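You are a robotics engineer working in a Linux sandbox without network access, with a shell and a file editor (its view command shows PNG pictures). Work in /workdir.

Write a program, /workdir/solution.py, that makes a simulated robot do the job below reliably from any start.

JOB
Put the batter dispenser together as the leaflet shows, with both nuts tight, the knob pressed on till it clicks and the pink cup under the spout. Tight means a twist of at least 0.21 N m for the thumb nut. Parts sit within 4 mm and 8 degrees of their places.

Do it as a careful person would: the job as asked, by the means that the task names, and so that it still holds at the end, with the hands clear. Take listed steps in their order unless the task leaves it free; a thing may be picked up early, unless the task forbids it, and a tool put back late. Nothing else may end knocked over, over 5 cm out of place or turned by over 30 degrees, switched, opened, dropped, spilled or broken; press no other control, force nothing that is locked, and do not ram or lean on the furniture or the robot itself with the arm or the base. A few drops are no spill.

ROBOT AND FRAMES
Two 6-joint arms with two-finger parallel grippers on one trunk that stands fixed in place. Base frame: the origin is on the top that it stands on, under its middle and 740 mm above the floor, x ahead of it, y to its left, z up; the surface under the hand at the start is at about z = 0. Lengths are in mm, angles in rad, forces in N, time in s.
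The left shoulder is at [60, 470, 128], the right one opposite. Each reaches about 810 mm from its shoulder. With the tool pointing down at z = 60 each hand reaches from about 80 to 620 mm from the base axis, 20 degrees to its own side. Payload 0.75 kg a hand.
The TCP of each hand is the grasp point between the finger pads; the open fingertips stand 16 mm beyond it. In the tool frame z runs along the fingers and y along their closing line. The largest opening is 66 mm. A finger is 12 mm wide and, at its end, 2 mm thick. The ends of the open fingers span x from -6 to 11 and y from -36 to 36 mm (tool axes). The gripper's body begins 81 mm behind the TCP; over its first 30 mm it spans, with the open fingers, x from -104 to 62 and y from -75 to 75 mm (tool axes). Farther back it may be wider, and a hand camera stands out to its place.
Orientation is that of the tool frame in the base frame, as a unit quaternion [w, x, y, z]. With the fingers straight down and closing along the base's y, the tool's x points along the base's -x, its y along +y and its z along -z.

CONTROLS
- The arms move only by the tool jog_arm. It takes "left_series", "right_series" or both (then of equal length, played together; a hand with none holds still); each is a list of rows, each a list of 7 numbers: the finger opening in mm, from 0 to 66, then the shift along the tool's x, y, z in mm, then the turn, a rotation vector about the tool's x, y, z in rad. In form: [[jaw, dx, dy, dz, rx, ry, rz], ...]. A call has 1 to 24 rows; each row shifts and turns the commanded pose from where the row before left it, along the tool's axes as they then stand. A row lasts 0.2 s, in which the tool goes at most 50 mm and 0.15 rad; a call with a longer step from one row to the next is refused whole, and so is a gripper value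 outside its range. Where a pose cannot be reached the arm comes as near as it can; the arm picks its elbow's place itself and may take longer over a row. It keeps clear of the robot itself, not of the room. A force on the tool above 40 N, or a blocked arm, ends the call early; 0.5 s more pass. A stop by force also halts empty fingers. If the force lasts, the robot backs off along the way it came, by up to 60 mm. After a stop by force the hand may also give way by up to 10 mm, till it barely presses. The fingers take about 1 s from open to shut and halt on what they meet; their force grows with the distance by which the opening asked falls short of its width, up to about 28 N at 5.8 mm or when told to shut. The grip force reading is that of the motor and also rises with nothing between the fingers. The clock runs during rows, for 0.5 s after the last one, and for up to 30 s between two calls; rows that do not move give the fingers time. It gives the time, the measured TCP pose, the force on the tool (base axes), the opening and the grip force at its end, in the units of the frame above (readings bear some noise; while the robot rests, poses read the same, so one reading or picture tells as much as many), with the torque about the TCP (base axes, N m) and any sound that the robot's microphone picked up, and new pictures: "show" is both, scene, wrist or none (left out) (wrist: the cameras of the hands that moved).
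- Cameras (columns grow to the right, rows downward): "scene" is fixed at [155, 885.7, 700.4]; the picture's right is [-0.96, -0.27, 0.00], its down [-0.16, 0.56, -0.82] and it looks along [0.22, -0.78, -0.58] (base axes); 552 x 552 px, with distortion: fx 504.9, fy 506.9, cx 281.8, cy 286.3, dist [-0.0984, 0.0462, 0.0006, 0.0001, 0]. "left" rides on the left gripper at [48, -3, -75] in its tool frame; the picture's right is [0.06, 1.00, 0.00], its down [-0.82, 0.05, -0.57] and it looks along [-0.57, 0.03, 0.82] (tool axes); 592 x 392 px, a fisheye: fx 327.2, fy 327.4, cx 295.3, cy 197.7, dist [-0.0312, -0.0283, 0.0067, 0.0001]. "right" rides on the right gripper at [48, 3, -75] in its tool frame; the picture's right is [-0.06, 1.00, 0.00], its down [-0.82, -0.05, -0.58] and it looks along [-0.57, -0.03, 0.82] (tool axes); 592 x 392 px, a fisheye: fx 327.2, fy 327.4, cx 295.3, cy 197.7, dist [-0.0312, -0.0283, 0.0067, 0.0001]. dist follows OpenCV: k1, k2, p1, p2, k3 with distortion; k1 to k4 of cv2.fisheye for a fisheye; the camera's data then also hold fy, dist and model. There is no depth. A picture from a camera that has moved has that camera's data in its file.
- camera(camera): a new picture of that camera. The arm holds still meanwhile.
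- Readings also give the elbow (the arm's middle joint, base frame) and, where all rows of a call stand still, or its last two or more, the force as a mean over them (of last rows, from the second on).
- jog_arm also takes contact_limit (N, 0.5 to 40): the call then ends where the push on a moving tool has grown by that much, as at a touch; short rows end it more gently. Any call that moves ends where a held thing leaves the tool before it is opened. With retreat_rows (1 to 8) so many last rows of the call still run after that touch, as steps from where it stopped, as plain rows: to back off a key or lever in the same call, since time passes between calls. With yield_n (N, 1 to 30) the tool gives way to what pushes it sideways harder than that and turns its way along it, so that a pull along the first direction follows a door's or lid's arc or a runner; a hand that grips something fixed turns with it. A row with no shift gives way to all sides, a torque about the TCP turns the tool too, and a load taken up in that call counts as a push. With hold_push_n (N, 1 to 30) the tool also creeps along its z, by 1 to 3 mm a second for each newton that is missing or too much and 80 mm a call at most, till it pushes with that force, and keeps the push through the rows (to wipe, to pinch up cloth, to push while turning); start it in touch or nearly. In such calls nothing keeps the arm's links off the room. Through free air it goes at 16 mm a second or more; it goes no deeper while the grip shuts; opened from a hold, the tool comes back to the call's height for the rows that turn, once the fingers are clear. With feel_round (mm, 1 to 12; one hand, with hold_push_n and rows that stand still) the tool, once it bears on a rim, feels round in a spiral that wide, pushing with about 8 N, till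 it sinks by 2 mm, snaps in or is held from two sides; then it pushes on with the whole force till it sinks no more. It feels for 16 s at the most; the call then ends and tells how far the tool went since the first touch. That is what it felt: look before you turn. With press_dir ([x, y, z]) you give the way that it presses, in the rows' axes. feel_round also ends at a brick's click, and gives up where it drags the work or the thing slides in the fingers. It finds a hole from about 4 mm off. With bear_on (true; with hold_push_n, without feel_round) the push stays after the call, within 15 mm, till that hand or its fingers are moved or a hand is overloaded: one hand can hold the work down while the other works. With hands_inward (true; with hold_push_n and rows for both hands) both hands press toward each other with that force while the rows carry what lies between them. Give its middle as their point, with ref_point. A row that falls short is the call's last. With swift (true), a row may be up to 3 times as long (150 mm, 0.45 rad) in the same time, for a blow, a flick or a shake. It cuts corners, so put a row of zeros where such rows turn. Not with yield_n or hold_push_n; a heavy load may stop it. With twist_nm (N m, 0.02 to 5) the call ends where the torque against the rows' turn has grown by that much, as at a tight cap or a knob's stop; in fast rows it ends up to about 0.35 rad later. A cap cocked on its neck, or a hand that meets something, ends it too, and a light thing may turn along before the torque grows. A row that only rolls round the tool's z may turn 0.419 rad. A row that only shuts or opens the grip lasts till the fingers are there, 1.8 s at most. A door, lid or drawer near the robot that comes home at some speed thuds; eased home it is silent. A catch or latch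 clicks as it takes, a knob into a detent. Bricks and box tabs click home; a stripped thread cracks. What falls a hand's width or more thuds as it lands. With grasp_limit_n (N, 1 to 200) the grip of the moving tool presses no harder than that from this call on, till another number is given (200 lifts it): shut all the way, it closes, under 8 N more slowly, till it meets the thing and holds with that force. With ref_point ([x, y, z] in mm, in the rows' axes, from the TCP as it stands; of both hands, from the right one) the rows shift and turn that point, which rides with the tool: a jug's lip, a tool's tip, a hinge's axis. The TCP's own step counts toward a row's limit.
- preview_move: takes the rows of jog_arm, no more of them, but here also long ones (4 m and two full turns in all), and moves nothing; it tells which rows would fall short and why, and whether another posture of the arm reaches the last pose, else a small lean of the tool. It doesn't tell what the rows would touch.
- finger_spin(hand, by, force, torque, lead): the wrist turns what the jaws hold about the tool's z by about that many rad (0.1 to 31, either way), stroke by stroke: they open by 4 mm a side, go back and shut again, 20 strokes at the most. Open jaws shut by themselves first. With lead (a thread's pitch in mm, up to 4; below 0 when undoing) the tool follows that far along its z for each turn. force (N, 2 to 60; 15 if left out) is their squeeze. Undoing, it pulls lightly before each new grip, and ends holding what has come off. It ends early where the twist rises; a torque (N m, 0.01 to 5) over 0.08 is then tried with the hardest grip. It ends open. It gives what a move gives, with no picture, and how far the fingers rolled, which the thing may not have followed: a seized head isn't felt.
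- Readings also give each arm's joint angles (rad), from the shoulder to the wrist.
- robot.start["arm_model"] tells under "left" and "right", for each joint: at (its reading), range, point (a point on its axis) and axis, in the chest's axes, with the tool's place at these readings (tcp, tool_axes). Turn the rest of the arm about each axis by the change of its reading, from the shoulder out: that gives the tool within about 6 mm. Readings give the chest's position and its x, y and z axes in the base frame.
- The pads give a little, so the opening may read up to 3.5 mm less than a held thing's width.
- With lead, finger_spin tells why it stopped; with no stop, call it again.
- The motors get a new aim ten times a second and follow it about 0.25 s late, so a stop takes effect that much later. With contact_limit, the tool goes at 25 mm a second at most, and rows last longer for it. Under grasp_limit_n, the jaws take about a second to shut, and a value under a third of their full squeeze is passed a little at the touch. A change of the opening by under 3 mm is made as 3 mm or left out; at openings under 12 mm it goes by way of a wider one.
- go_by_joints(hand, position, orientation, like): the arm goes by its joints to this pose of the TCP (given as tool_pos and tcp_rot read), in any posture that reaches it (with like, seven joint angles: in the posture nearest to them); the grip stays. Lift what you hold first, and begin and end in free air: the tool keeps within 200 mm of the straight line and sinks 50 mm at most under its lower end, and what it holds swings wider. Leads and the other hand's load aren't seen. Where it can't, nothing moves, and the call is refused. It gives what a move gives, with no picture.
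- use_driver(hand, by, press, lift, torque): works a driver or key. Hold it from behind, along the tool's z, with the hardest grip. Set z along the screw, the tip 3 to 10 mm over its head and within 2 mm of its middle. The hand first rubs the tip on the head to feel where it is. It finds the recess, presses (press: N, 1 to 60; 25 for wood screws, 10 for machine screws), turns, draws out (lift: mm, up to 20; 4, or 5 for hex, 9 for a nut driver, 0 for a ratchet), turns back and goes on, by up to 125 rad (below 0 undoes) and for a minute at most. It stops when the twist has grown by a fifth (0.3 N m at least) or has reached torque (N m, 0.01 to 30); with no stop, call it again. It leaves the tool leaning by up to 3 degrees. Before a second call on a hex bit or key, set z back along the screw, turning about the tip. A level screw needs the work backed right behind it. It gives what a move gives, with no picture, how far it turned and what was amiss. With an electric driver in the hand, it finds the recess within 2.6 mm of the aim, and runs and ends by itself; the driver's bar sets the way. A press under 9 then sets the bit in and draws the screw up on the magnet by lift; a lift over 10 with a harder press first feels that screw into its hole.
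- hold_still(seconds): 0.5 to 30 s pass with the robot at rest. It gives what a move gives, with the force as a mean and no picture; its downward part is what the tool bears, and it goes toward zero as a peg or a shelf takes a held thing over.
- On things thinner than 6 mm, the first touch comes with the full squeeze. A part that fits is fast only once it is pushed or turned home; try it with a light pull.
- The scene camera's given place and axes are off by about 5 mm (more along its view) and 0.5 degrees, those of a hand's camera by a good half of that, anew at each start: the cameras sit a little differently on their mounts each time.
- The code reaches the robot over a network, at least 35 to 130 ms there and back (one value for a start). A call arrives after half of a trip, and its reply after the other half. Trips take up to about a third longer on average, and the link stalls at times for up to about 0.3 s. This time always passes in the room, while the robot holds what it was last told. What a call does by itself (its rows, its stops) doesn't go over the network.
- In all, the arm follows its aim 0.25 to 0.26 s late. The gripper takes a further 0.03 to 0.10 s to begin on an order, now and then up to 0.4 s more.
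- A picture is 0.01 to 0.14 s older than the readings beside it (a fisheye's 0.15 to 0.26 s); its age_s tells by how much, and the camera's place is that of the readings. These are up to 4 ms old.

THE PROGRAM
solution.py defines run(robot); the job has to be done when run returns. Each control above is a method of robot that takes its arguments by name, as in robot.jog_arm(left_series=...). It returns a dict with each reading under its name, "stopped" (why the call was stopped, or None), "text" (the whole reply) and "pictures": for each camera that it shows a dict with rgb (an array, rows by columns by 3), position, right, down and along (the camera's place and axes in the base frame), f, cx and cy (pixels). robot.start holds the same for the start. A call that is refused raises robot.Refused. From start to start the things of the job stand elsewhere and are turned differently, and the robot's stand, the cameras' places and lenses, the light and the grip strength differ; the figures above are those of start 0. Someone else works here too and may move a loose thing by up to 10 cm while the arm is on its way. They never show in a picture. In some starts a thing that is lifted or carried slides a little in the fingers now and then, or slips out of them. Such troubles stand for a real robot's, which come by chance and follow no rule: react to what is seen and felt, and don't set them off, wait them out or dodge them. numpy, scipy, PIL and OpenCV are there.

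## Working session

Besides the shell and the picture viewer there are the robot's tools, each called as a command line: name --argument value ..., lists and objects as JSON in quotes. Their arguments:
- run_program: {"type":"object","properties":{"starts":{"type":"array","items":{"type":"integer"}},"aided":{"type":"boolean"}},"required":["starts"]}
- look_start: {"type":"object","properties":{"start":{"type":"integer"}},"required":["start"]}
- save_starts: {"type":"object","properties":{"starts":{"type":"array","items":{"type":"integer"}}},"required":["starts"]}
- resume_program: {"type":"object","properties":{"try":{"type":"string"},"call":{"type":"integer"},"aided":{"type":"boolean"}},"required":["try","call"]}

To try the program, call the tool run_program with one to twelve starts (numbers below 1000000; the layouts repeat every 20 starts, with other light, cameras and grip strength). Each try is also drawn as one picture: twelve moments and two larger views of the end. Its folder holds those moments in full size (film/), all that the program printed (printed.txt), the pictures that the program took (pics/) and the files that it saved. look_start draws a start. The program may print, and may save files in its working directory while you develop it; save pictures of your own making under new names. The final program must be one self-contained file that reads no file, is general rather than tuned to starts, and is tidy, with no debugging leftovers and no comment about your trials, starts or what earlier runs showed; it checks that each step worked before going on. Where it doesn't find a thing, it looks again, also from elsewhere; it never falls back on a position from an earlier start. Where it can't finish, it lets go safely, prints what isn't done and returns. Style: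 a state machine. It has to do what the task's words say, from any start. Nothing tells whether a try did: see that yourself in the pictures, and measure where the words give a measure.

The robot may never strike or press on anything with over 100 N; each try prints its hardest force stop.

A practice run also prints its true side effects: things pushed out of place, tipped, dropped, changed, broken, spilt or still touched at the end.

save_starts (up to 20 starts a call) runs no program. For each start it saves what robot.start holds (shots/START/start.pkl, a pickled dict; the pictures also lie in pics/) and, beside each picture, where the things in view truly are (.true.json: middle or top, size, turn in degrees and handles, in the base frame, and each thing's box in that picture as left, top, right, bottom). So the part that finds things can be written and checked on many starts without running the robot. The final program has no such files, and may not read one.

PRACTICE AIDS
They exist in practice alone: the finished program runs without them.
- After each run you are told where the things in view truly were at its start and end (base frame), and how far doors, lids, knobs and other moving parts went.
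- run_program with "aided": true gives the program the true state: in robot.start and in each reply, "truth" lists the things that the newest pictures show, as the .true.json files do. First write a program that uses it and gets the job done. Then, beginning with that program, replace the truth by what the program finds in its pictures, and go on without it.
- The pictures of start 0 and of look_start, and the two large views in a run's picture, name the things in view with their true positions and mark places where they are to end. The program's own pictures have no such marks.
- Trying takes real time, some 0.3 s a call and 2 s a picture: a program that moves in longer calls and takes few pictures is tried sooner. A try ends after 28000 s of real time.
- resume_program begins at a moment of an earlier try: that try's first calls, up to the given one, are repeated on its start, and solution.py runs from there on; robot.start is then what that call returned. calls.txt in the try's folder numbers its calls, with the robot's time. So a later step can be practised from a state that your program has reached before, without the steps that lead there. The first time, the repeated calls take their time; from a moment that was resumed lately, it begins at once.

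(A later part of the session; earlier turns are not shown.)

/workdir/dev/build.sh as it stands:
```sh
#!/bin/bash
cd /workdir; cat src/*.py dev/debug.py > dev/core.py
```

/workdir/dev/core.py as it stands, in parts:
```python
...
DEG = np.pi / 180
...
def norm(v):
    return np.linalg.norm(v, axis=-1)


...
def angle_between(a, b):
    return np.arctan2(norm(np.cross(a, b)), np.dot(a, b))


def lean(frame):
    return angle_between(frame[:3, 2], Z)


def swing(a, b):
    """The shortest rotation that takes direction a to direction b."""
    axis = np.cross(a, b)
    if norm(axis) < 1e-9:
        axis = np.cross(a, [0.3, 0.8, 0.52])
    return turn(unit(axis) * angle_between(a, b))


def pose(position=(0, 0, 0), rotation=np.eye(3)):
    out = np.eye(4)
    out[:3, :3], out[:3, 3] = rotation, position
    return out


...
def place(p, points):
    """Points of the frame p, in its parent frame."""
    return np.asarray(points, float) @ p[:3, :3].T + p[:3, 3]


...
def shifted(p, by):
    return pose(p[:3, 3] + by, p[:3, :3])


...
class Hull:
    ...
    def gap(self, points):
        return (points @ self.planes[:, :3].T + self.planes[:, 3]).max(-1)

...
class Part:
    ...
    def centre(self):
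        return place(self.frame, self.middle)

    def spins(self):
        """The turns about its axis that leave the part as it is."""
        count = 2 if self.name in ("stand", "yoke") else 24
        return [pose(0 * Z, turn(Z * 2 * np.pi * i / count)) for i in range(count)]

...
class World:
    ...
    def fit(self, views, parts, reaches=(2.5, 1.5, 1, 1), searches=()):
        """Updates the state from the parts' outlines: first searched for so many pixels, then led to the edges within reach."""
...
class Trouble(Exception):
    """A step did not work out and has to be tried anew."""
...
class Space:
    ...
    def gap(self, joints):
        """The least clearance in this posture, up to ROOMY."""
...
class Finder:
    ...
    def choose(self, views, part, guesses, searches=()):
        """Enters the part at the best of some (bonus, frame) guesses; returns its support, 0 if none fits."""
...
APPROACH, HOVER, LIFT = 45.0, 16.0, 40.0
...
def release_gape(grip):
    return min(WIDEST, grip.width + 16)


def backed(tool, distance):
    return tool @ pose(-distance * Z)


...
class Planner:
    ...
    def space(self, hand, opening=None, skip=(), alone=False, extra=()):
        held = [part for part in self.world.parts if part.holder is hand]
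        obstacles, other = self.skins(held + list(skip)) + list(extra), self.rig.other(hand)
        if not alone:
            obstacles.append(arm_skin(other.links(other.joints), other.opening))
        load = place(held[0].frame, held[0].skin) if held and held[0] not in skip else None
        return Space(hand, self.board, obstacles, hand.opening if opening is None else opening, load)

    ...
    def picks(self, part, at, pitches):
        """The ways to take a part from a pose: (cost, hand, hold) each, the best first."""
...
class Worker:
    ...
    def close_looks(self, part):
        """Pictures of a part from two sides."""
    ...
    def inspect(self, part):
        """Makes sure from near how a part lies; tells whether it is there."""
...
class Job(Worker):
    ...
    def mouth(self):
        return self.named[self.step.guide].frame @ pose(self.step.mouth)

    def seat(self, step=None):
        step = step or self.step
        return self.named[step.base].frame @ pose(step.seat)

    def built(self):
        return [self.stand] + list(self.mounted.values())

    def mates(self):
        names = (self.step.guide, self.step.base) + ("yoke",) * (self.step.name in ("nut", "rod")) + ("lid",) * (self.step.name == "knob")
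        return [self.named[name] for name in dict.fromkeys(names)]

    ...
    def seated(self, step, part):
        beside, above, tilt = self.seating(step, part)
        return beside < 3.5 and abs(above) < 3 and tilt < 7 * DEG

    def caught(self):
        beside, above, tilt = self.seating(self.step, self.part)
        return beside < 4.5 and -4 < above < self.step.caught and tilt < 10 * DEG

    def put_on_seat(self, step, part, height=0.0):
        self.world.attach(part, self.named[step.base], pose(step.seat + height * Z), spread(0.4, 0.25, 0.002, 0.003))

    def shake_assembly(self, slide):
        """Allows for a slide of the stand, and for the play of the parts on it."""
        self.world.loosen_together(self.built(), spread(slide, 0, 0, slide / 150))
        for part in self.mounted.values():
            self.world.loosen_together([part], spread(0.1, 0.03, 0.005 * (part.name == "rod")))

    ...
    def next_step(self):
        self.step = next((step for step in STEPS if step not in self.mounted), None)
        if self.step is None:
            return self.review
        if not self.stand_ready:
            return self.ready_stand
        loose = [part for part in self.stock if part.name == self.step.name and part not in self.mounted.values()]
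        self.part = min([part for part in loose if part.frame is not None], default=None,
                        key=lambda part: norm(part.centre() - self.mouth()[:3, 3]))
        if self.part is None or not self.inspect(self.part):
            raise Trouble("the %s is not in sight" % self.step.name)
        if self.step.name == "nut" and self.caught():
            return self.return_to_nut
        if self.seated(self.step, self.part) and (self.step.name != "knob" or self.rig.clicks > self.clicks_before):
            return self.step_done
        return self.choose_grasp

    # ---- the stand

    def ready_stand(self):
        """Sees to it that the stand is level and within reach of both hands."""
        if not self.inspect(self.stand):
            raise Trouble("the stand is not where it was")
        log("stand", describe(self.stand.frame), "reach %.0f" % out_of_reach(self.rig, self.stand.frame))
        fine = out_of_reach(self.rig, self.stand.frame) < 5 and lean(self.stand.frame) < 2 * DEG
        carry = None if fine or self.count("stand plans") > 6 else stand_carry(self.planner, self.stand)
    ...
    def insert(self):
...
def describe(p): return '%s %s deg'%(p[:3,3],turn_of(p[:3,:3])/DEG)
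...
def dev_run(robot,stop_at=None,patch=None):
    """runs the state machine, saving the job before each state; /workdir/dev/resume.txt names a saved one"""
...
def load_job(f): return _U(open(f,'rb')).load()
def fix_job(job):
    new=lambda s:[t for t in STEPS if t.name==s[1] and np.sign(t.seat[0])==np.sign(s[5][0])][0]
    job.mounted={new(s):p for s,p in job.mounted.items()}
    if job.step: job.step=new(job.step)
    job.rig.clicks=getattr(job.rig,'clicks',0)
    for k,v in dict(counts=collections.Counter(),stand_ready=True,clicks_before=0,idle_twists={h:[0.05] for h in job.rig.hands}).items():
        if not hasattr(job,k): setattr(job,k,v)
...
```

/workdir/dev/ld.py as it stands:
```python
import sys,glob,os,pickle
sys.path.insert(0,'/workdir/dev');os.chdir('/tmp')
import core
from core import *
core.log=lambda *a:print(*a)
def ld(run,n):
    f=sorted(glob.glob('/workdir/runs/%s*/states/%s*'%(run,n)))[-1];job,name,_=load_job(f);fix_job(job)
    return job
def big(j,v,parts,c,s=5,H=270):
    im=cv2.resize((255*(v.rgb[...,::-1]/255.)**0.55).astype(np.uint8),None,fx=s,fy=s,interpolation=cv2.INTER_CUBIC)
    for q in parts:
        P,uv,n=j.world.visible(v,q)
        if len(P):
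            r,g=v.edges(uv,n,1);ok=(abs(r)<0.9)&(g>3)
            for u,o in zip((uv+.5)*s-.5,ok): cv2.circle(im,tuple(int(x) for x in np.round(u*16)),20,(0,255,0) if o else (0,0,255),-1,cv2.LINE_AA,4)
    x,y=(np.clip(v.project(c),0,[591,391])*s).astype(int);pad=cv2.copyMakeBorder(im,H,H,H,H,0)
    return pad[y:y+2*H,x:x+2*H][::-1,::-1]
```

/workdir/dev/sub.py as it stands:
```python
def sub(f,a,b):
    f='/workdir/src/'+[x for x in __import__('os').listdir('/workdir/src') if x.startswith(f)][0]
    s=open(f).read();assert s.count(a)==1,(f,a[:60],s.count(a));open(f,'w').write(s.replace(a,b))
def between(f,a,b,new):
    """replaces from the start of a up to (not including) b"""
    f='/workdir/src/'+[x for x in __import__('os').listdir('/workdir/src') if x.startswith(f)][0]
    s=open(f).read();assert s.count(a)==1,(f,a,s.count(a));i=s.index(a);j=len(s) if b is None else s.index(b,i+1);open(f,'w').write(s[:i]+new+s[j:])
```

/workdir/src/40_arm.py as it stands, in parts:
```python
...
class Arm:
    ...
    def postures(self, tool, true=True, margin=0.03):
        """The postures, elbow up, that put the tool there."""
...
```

```bash
cd /workdir; cat > /tmp/a.py <<'E'
exec(open('/workdir/dev/ld.py').read())
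f=[f for f in sorted(glob.glob('/workdir/runs/025_start45/states/*choose_grasp*'))][-1]
j=load_job(f)[0];fix_job(j);p=j.part
print([(q.name,q.centre(),round(lean(q.frame)/DEG)) for q in j.built()])
print(describe(j.mouth()),describe(j.seat()))
for c,h,hold in j.planner.picks(p,p.frame,p.grip.pitches)[:5]:
    sp=j.planner.space(h,release_gape(p.grip),[p],True,[place(j.seat(),p.skin)]);print(h.name,round(c,2),'pitch %.0f'%(angle_between(hold[:3,2],-Z)/DEG),hold[:3,3])
    for name,fr,b in(('hover',shifted(j.mouth(),HOVER*Z),0),('seat',j.seat(),0),('back',j.seat(),25)):
        o=''
        for s in p.spins()[::2]:
            t=backed(fr@s@hold,b);q=h.postures(t,margin=.08)
            o+=' %9s'%('-' if not q else '%.0f/%.1f'%(sp.gap(min(q,key=discomfort)),min(q,key=discomfort)[2]))
        print('  ',name,o)
E
OMP_NUM_THREADS=1 python3 /tmp/a.py
```

```text
[('stand', array([284. , -19.8, 107.8]), 0), ('cup', array([284.2, -18.7,  53.5]), 0), ('yoke', array([283. , -19.8, 176.5]), 0), ('nut', array([282.3,  75.3, 188.5]), 0), ('nut', array([ 284.7, -115.3,  188.6]), 0), ('funnel', array([283.7, -20.2, 152.3]), 0), ('rod', array([283. , -20.9, 179. ]), 1), ('spring', array([283.1, -20.7, 202.1]), 1)]
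[282.2 -21.5 272. ] [  0.4  -0.6 -16.5] deg [283.7 -20.1 212.3] [-0.1  0.1 90.8] deg
right 0.47 pitch 25 [ 2.3  1.3 32.4]
   hover          -         -         -         -         -         -    28/0.8    28/1.0    28/1.0    28/0.9    28/0.4         -
   seat          -     3/0.6     3/1.0     3/1.2     3/1.3     3/1.3     3/1.1     3/0.7         -         -         -         -
   back          -         -    10/0.9    10/1.2    10/1.3    10/1.2    10/1.0    10/0.5         -         -         -         -
right 0.52 pitch 25 [ 0.   4.1 30.3]
   hover          -         -         -         -    23/0.8    26/1.0    26/1.0    27/0.9   -20/0.4         -         -         -
   seat      4/1.0     3/1.3         -     3/1.3     3/1.1     3/0.7         -         -         -         -         -     3/0.6
   back     10/0.9     9/1.2         -    10/1.3     9/1.0     9/0.5         -         -         -         -         -         -
right 0.56 pitch 35 [ 3.2  1.8 32.2]
   hover          -         -         -         -         -         -    25/1.0    25/1.2    25/1.3    25/1.1    25/0.7         -
   seat          -     3/0.6     3/1.1     3/1.4     3/1.5     3/1.5     3/1.2     3/0.8         -         -         -         -
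   back          -         -    10/1.1    10/1.4    10/1.5    10/1.4    10/1.2    10/0.6         -         -         -         -
right 0.56 pitch 15 [ 0.8  1.4 32. ]
   hover          -         -         -         -         -    30/0.4    30/0.7    30/0.7    30/0.5         -         -         -
   seat      3/0.6     4/0.9     3/1.0     3/1.1     4/1.1     3/0.9     3/0.7         -         -         -         -         -
   back          -    10/0.8    10/1.0    10/1.0    10/1.0    10/0.8    10/0.4         -         -         -         -         -
left 0.57 pitch 45 [-0.   4.7 31.5]
   hover     26/1.0    26/1.3    26/1.2    26/0.9         -         -         -         -         -         -         -         -
   seat      3/1.0         -         -         -         -         -         -     3/0.4     3/1.2     3/1.5     3/1.5     3/1.4
   back     10/0.9         -         -         -         -         -         -         -    10/1.1    10/1.5    10/1.6    10/1.4
```

```bash
cd /workdir; cat > /tmp/e.py <<'E'
exec(open('/workdir/dev/sub.py').read())
sub('90','''        return self.named[self.step.guide].frame @ pose(self.step.mouth)
''','''        guide, seat = self.named[self.step.guide].frame, self.seat()
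        return pose(place(guide, self.step.mouth), swing(seat[:3, 2], guide[:3, 2]) @ seat[:3, :3])
''')
between('90','        loose = [part for part in self.stock if part.name == self.step.name','    # ---- the stand','''        if self.counts["approaches", len(self.mounted)] and self.part.frame is None:
            return self.search_guide
        loose = [part for part in self.stock if part.name == self.step.name and part not in self.mounted.values()]
        part = min([part for part in loose if part.frame is not None], default=None,
                   key=lambda part: norm(part.centre() - self.mouth()[:3, 3]))
        self.part = part or loose[0]
        if part is None or not self.inspect(part):
            raise Trouble("the %s is not in sight" % self.step.name)
        return self.assess

    def search_guide(self):
        """Looks for a part that has gone missing on its way: it may have stayed on its guide."""
        self.put_on_seat(self.step, self.part, 3)
        views = self.close_looks(self.part)
        self.shake_assembly(2)
        self.world.fit(views, self.mates(), searches=(5,))
        guesses = [(0, shifted(self.seat(), height * Z)) for height in range(0, 21, 4)]
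        if not self.finder.choose(views, self.part, guesses, (4,)):
            raise Trouble("the %s is not in sight" % self.step.name)
        return self.assess

    def assess(self):
        if self.step.name == "nut" and self.caught():
            return self.return_to_nut
        if self.seated(self.step, self.part) and (self.step.name != "knob" or self.rig.clicks > self.clicks_before):
            return self.step_done
        return self.choose_grasp

''')
E
python3 /tmp/e.py && dev/build.sh; grep -n "def place" -A4 src/10_geometry.py; cat > solution.py <<'E'
import sys;sys.path.insert(0,'/workdir/dev')
from core import *
def run(robot):
    dev_run(robot,lambda j,s:j.counts['troubles',len(j.mounted)]>3)
E
cp solution.py dev/stub.py
```

```text
71:def place(p, points):
72-    """Points of the frame p, in its parent frame."""
73-    return np.asarray(points, float) @ p[:3, :3].T + p[:3, 3]
74-
75-
```

run_program --starts '[40,41,42,44,47,48,49,53]' --aided true

```text
start 40: the program ran to its end; ended at 231 s after 128 calls; force stops 0; side effects: dispenser yoke is still touched; picture: runs/031_start40/film.png
truly, at the start (base frame, mm): dispenser stand middle [322.0, 4.0, 103.0], turned 93.0 degrees; small pink cup middle [471.0, -59.0, 27.0], turned 132.0 degrees; funnel yoke middle [351.0, 313.0, 28.0], turned 0.0 degrees; batter funnel middle [162.0, -200.0, 40.0], turned -90.0 degrees; valve rod middle [466.0, -157.0, 105.0], turned -90.0 degrees; valve spring middle [431.0, -118.0, 26.0], turned 123.0 degrees; funnel lid middle [264.0, -330.0, 27.0], turned -40.0 degrees; thumb nut middle [196.0, 155.0, 14.0], turned 111.0 degrees; thumb nut middle [440.0, 85.0, 21.0], turned 120.0 degrees; valve knob middle [424.0, 220.0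, 25.0], turned -105.0 degrees; dispenser board middle [366.0, 28.0, 20.0], turned -90.0 degrees; dispenser leaflet middle [646.0, 339.0, 133.0], turned -89.0 degrees
truly, at the end (base frame, mm): dispenser stand middle [322.0, 4.0, 103.0], turned 93.0 degrees; small pink cup middle [321.0, 3.0, 53.0], turned -166.0 degrees; funnel yoke middle [322.0, 3.0, 266.0], turned -86.0 degrees; batter funnel middle [162.0, -200.0, 40.0], turned -90.0 degrees; valve rod middle [466.0, -157.0, 105.0], turned -90.0 degrees; valve spring middle [431.0, -118.0, 26.0], turned 123.0 degrees; funnel lid middle [264.0, -330.0, 27.0], turned -40.0 degrees; thumb nut middle [196.0, 155.0, 14.0], turned 111.0 degrees; thumb nut middle [440.0, 85.0, 21.0], turned 120.0 degrees; valve knob middle [424.0, 220.0, 25.0], turned -105.0 degrees; dispenser board middle [366.0, 28.0, 20.0], turned -90.0 degrees
Trouble in insert: the yoke has slipped
Trouble in put_down: there is no place for the yoke
Trouble in put_down: there is no place for the yoke
Trouble in put_down: there is no place for the yoke

start 41: the program ran to its end; ended at 1691 s after 930 calls; force stops 0; side effects: none; picture: runs/031_start41/film.png
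truly, at the start (base frame, mm): dispenser stand middle [523.0, -98.0, 97.0], turned -3.0 degrees; small pink cup middle [243.0, -313.0, 27.0], turned 55.0 degrees; funnel yoke middle [351.0, 213.0, 28.0], turned 0.0 degrees; batter funnel middle [486.0, -364.0, 80.0], turned 130.0 degrees; valve rod middle [466.0, -257.0, 105.0], turned -90.0 degrees; valve spring middle [339.0, -93.0, 26.0], turned 65.0 degrees; funnel lid middle [256.0, -132.0, 27.0], turned -94.0 degrees; thumb nut middle [163.0, -16.0, 9.0], turned -113.0 degrees; thumb nut middle [431.0, 7.0, 21.0], turned 170.0 degrees; valve knob middle [307.0, 104.0, 25.0], turned 103.0 degrees; dispenser board middle [366.0, -72.0, 20.0], turned -90.0 degrees; dispenser leaflet middle [638.0, 228.0, 133.0], turned -90.0 degrees
truly, at the end (base frame, mm): dispenser stand middle [347.0, -43.0, 103.0], turned -60.0 degrees; small pink cup middle [347.0, -44.0, 53.0], turned 69.0 degrees; funnel yoke middle [348.0, -43.0, 176.0], turned 120.0 degrees; batter funnel middle [348.0, -43.0, 151.0], turned 168.0 degrees; valve rod middle [349.0, -43.0, 177.0], turned -63.0 degrees; funnel lid middle [349.0, -43.0, 226.0], turned -122.0 degrees; thumb nut middle [394.0, -126.0, 188.0], turned -165.0 degrees; thumb nut middle [300.0, 39.0, 188.0], turned 133.0 degrees; valve knob middle [350.0, -43.0, 273.0], turned 133.0 degrees; steamer cloth middle [472.0, -635.0, 27.0], its own corners [[395.0, -582.0, 3.0], [361.0, -687.0, 2.0], [506.0, -707.0, 0.0], [500.0, -497.0, 47.0]], 25% lying open; dispenser leaflet middle [638.0, 228.0, 133.0], turned -90.0 degrees
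truly, parts that move: door lever turns from 0 (shut) to 40 (open) degrees: -0 at the start, -0 to -0 on the way, -0 at the end
Trouble in ready_stand: a move was stopped: stopped in row 17 (right hand): the arm was blocked; the commanded pose is now the measured one
Trouble in ready_stand: a move was stopped: stopped in row 19 (right hand): the arm was blocked; the commanded pose is now the measured one
Trouble in ready_stand: a move was stopped: stopped in row 21 (right hand): the arm was blocked; the commanded pose is now the measured one
The dispenser is put together.

start 42: the program ran to its end; ended at 639 s after 337 calls; force stops 0; side effects: none; picture: runs/031_start42/film.png
truly, at the start (base frame, mm): dispenser stand middle [282.0, 102.0, 97.0], turned 178.0 degrees; small pink cup middle [256.0, -97.0, 27.0], turned -90.0 degrees; funnel yoke middle [351.0, 363.0, 28.0], turned 0.0 degrees; batter funnel middle [489.0, -233.0, 80.0], turned 127.0 degrees; valve rod middle [466.0, -107.0, 105.0], turned -90.0 degrees; valve spring middle [517.0, -117.0, 26.0], turned 20.0 degrees; funnel lid middle [344.0, -223.0, 27.0], turned 115.0 degrees; thumb nut middle [236.0, 259.0, 21.0], turned 111.0 degrees; thumb nut middle [501.0, 245.0, 21.0], turned -72.0 degrees; valve knob middle [476.0, 157.0, 25.0], turned 36.0 degrees; dispenser board middle [366.0, 78.0, 20.0], turned -90.0 degrees; dispenser leaflet middle [638.0, 378.0, 133.0], turned -90.0 degrees
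truly, at the end (base frame, mm): dispenser stand middle [364.0, 40.0, 103.0], turned -130.0 degrees; small pink cup middle [365.0, 40.0, 53.0], turned -86.0 degrees; funnel yoke middle [364.0, 40.0, 176.0], turned -131.0 degrees; batter funnel middle [489.0, -233.0, 80.0], turned 127.0 degrees; valve rod middle [466.0, -107.0, 105.0], turned -90.0 degrees; funnel lid middle [344.0, -223.0, 27.0], turned 115.0 degrees; thumb nut middle [236.0, 259.0, 21.0], turned 111.0 degrees; thumb nut middle [426.0, 112.0, 196.0], turned -140.0 degrees; valve knob middle [476.0, 157.0, 25.0], turned 36.0 degrees; dispenser board middle [366.0, 78.0, 20.0], turned -90.0 degrees; dispenser leaflet middle [638.0, 378.0, 133.0], turned -90.0 degrees; steamer cloth middle [473.0, -485.0, 27.0], its own corners [[395.0, -432.0, 3.0], [362.0, -537.0, 2.0], [506.0, -556.0, 0.0], [500.0, -347.0, 47.0]], 25% lying open; purple puto pack middle [146.0, -635.0, 23.0], turned 3.0 degrees
Trouble in insert: the yoke has slipped
Trouble in regrip: the fingers missed the nut
Trouble in return_to_nut: there is no way to take the nut
Trouble in return_to_nut: there is no way to take the nut
Trouble in return_to_nut: there is no way to take the nut

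start 44: the program ran to its end; ended at 1054 s after 580 calls; force stops 0; side effects: none; picture: runs/031_start44/film.png
truly, at the start (base frame, mm): dispenser stand middle [458.0, 41.0, 103.0], turned -92.0 degrees; small pink cup middle [333.0, -25.0, 27.0], turned -166.0 degrees; funnel yoke middle [350.0, 313.0, 28.0], turned 0.0 degrees; batter funnel middle [465.0, -296.0, 80.0], turned -17.0 degrees; valve rod middle [464.0, -158.0, 105.0], turned -90.0 degrees; valve spring middle [361.0, -211.0, 26.0], turned 32.0 degrees; funnel lid middle [198.0, -172.0, 26.0], turned -10.0 degrees; thumb nut middle [210.0, 215.0, 21.0], turned -122.0 degrees; thumb nut middle [375.0, 213.0, 21.0], turned -105.0 degrees; valve knob middle [318.0, 128.0, 25.0], turned 10.0 degrees; dispenser board middle [365.0, 28.0, 20.0], turned -90.0 degrees; dispenser leaflet middle [638.0, 328.0, 133.0], turned -90.0 degrees
truly, at the end (base frame, mm): dispenser stand middle [336.0, -19.0, 103.0], turned -84.0 degrees; small pink cup middle [335.0, -20.0, 53.0], turned -144.0 degrees; funnel yoke middle [336.0, -19.0, 176.0], turned -84.0 degrees; batter funnel middle [465.0, -296.0, 80.0], turned -17.0 degrees; valve rod middle [464.0, -158.0, 105.0], turned -90.0 degrees; valve spring middle [361.0, -211.0, 26.0], turned 32.0 degrees; funnel lid middle [197.0, -172.0, 26.0], turned -10.0 degrees; thumb nut middle [479.0, 24.0, 21.0], turned -80.0 degrees; thumb nut middle [326.0, 75.0, 188.0], turned -137.0 degrees; valve knob middle [301.0, 127.0, 25.0], turned -16.0 degrees; dispenser board middle [365.0, 28.0, 20.0], turned -90.0 degrees; dispenser leaflet middle [638.0, 328.0, 133.0], turned -90.0 degrees; steamer cloth middle [473.0, -535.0, 27.0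], its own corners [[395.0, -482.0, 3.0], [362.0, -587.0, 2.0], [506.0, -606.0, 0.0], [500.0, -397.0, 47.0]], 25% lying open
Trouble in approach: the cup has slipped
Trouble in choose_grasp: there is no way to take the nut
Trouble in choose_grasp: there is no way to take the nut
Trouble in choose_grasp: there is no way to take the nut
Trouble in choose_grasp: there is no way to take the nut

start 47: the program ran to its end; ended at 1489 s after 829 calls; force stops 0; side effects: none; picture: runs/031_start47/film.png
truly, at the start (base frame, mm): dispenser stand middle [240.0, 15.0, 97.0], turned 10.0 degrees; small pink cup middle [478.0, -55.0, 27.0], turned 84.0 degrees; funnel yoke middle [351.0, 313.0, 28.0], turned 0.0 degrees; batter funnel middle [369.0, -257.0, 80.0], turned -160.0 degrees; valve rod middle [466.0, -157.0, 105.0], turned -90.0 degrees; valve spring middle [229.0, -162.0, 26.0], turned -19.0 degrees; funnel lid middle [219.0, -272.0, 27.0], turned -123.0 degrees; thumb nut middle [208.0, 206.0, 21.0], turned 63.0 degrees; thumb nut middle [448.0, 88.0, 21.0], turned -99.0 degrees; valve knob middle [589.0, 80.0, 13.0], turned 121.0 degrees; dispenser board middle [366.0, 28.0, 20.0], turned -90.0 degrees; dispenser leaflet middle [647.0, 343.0, 133.0], turned -91.0 degrees
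truly, at the end (base frame, mm): dispenser stand middle [275.0, 14.0, 103.0], turned 68.0 degrees; small pink cup middle [274.0, 12.0, 53.0], turned 123.0 degrees; funnel yoke middle [274.0, 13.0, 176.0], turned -112.0 degrees; batter funnel middle [275.0, 13.0, 151.0], turned -133.0 degrees; valve rod middle [276.0, 13.0, 177.0], turned -61.0 degrees; funnel lid middle [277.0, 14.0, 226.0], turned 121.0 degrees; thumb nut middle [239.0, -74.0, 188.0], turned 139.0 degrees; valve knob middle [589.0, 80.0, 13.0], turned 121.0 degrees; dispenser board middle [366.0, 28.0, 20.0], turned -90.0 degrees; dispenser leaflet middle [647.0, 343.0, 133.0], turned -91.0 degrees; steamer cloth middle [472.0, -535.0, 27.0], its own corners [[395.0, -482.0, 3.0], [361.0, -587.0, 2.0], [506.0, -607.0, 0.0], [500.0, -397.0, 47.0]], 25% lying open
Trouble in regrip: the nut is not seen on its stud
Trouble in choose_grasp: there is no way to take the knob
Trouble in choose_grasp: there is no way to take the knob
Trouble in choose_grasp: there is no way to take the knob
Trouble in choose_grasp: there is no way to take the knob

start 48: the program ran to its end; ended at 1589 s after 874 calls; force stops 2, the hardest at 40 N; side effects: yoke nut is still touched; picture: runs/031_start48/film.png
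truly, at the start (base frame, mm): dispenser stand middle [496.0, 11.0, 97.0], turned -174.0 degrees; small pink cup middle [258.0, -24.0, 27.0], turned 142.0 degrees; funnel yoke middle [351.0, 313.0, 28.0], turned 0.0 degrees; batter funnel middle [448.0, -314.0, 80.0], turned -140.0 degrees; valve rod middle [466.0, -157.0, 105.0], turned -90.0 degrees; valve spring middle [198.0, -200.0, 14.0], turned -50.0 degrees; funnel lid middle [235.0, -292.0, 27.0], turned 116.0 degrees; thumb nut middle [220.0, 148.0, 21.0], turned -167.0 degrees; thumb nut middle [411.0, 217.0, 21.0], turned -155.0 degrees; valve knob middle [361.0, 121.0, 25.0], turned -29.0 degrees; dispenser board middle [366.0, 28.0, 20.0], turned -90.0 degrees; dispenser leaflet middle [645.0, 342.0, 133.0], turned -91.0 degrees
truly, at the end (base frame, mm): dispenser stand middle [264.0, -52.0, 125.0], turned -119.0 degrees; small pink cup middle [257.0, -62.0, 77.0], turned 102.0 degrees; funnel yoke middle [273.0, -36.0, 197.0], turned -119.0 degrees; batter funnel middle [427.0, -322.0, 80.0], turned -136.0 degrees; valve rod middle [435.0, -164.0, 105.0], turned -86.0 degrees; valve spring middle [169.0, -207.0, 14.0], turned -68.0 degrees; funnel lid middle [213.0, -314.0, 27.0], turned 120.0 degrees; thumb nut middle [318.0, 48.0, 185.0], turned 171.0 degrees; thumb nut middle [231.0, -113.0, 237.0], turned 151.0 degrees; valve knob middle [313.0, 107.0, 25.0], turned -26.0 degrees; dispenser board middle [323.0, 14.0, 20.0], turned -86.0 degrees
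Trouble in ready_stand: a move was stopped: stopped in row 19 (left hand): the force on the tool passed its limit at 40 N (the readings are from after the stop); the commanded pose is now the measured one
Trouble in ready_stand: a move was stopped: stopped in row 22 (left hand): the arm was blocked; the commanded pose is now the measured one
Trouble in ready_stand: a move was stopped: stopped in row 19 (left hand): the force on the tool passed its limit at 40 N (the readings are from after the stop); the commanded pose is now the measured one
Trouble in insert: the yoke has slipped
Trouble in regrip: the nut is not seen on its stud
Trouble in regrip: the fingers missed the nut
Trouble in stroke: a turn was stopped: stopped in row 10 (right hand): the held thing left the tool; the commanded pose is now the measured one
Trouble in approach: the stand is not where it was
Trouble in approach: the nut has slipped

start 49: the program ran to its end; ended at 1624 s after 874 calls; force stops 0; side effects: none; picture: runs/031_start49/film.png
truly, at the start (base frame, mm): dispenser stand middle [266.0, -102.0, 97.0], turned -174.0 degrees; small pink cup middle [453.0, -51.0, 27.0], turned -68.0 degrees; funnel yoke middle [351.0, 213.0, 28.0], turned 0.0 degrees; batter funnel middle [486.0, -358.0, 80.0], turned 158.0 degrees; valve rod middle [466.0, -257.0, 105.0], turned -90.0 degrees; valve spring middle [438.0, -194.0, 26.0], turned -12.0 degrees; funnel lid middle [254.0, -260.0, 27.0], turned 135.0 degrees; thumb nut middle [158.0, 114.0, 9.0], turned -156.0 degrees; thumb nut middle [361.0, 8.0, 21.0], turned 57.0 degrees; valve knob middle [386.0, 95.0, 25.0], turned -18.0 degrees; dispenser board middle [366.0, -72.0, 20.0], turned -90.0 degrees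; dispenser leaflet middle [638.0, 228.0, 133.0], turned -90.0 degrees; steamer cloth middle [473.0, -635.0, 27.0], its own corners [[395.0, -582.0, 3.0], [362.0, -687.0, 2.0], [506.0, -706.0, 0.0], [500.0, -497.0, 47.0]], 25% lying open
truly, at the end (base frame, mm): dispenser stand middle [257.0, -47.0, 103.0], turned 93.0 degrees; small pink cup middle [256.0, -47.0, 53.0], turned -86.0 degrees; funnel yoke middle [257.0, -47.0, 176.0], turned -86.0 degrees; batter funnel middle [258.0, -47.0, 151.0], turned -150.0 degrees; valve rod middle [257.0, -46.0, 177.0], turned -41.0 degrees; funnel lid middle [258.0, -47.0, 226.0], turned 34.0 degrees; thumb nut middle [252.0, 48.0, 188.0], turned -155.0 degrees; thumb nut middle [263.0, -142.0, 188.0], turned -38.0 degrees; valve knob middle [257.0, -46.0, 273.0], turned -44.0 degrees; steamer cloth middle [473.0, -635.0, 27.0], its own corners [[395.0, -582.0, 3.0], [362.0, -687.0, 2.0], [506.0, -706.0, 0.0], [500.0, -497.0, 47.0]], 25% lying open; dispenser leaflet middle [638.0, 228.0, 133.0], turned -90.0 degrees
Trouble in ready_stand: a move was stopped: stopped in row 24 (left hand): the arm was blocked; the commanded pose is now the measured one
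Trouble in next_step: the cup is not in sight
Trouble in insert: the rod does not go on
The dispenser is put together.

start 53: the program ran to its end; ended at 1155 s after 588 calls; force stops 2, the hardest at 40 N; side effects: none; picture: runs/031_start53/film.png
truly, at the start (base frame, mm): dispenser stand middle [463.0, -128.0, 97.0], turned 4.0 degrees; small pink cup middle [254.0, -56.0, 27.0], turned -25.0 degrees; funnel yoke middle [348.0, 226.0, 28.0], turned -1.0 degrees; batter funnel middle [389.0, -397.0, 80.0], turned -106.0 degrees; valve rod middle [455.0, -246.0, 105.0], turned -91.0 degrees; valve spring middle [499.0, -273.0, 26.0], turned -164.0 degrees; funnel lid middle [198.0, -226.0, 27.0], turned -48.0 degrees; thumb nut middle [186.0, 207.0, 15.0], turned 3.0 degrees; thumb nut middle [354.0, 106.0, 21.0], turned -55.0 degrees; valve knob middle [481.0, 81.0, 25.0], turned -46.0 degrees; dispenser board middle [358.0, -59.0, 20.0], turned -91.0 degrees; dispenser leaflet middle [650.0, 280.0, 133.0], turned -90.0 degrees
truly, at the end (base frame, mm): dispenser stand middle [334.0, -52.0, 103.0], turned -43.0 degrees; small pink cup middle [333.0, -53.0, 53.0], turned -22.0 degrees; funnel yoke middle [334.0, -53.0, 176.0], turned -44.0 degrees; batter funnel middle [363.0, -389.0, 80.0], turned -107.0 degrees; valve rod middle [433.0, -239.0, 105.0], turned -93.0 degrees; valve spring middle [477.0, -268.0, 26.0], turned -165.0 degrees; funnel lid middle [177.0, -212.0, 27.0], turned -49.0 degrees; thumb nut middle [184.0, 207.0, 15.0], turned -180.0 degrees; thumb nut middle [355.0, 119.0, 21.0], turned 166.0 degrees; valve knob middle [468.0, 86.0, 25.0], turned -47.0 degrees; dispenser board middle [341.0, -50.0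, 20.0], turned -93.0 degrees; dispenser leaflet middle [650.0, 280.0, 133.0], turned -90.0 degrees; steamer cloth middle [472.0, -635.0, 27.0], its own corners [[395.0, -582.0, 3.0], [361.0, -687.0, 2.0], [506.0, -707.0, 0.0], [500.0, -497.0, 47.0]], 25% lying open
Trouble in ready_stand: a move was stopped: stopped in row 24 (left hand): the force on the tool passed its limit at 40 N (the readings are from after the stop); the commanded pose is now the measured one
Trouble in ready_stand: a move was stopped: stopped in row 18 (left hand): the force on the tool passed its limit at 40 N (the readings are from after the stop); the commanded pose is now the measured one
Trouble in choose_grasp: there is no way to take the nut
Trouble in choose_grasp: there is no way to take the nut
Trouble in choose_grasp: there is no way to take the nut
Trouble in choose_grasp: there is no way to take the nut
```

```bash
cd /workdir; wc -l src/*.py; cat dev/build.sh
```

```text
   114 src/10_geometry.py
   183 src/20_shapes.py
   128 src/30_parts.py
    89 src/40_arm.py
   167 src/50_view.py
   205 src/60_world.py
   205 src/70_hand.py
   121 src/75_space.py
   164 src/78_finder.py
   180 src/80_plans.py
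    81 src/82_stand.py
   245 src/86_skills.py
   455 src/90_job.py
  2337 total
#!/bin/bash
cd /workdir; cat src/*.py dev/debug.py > dev/core.py
```

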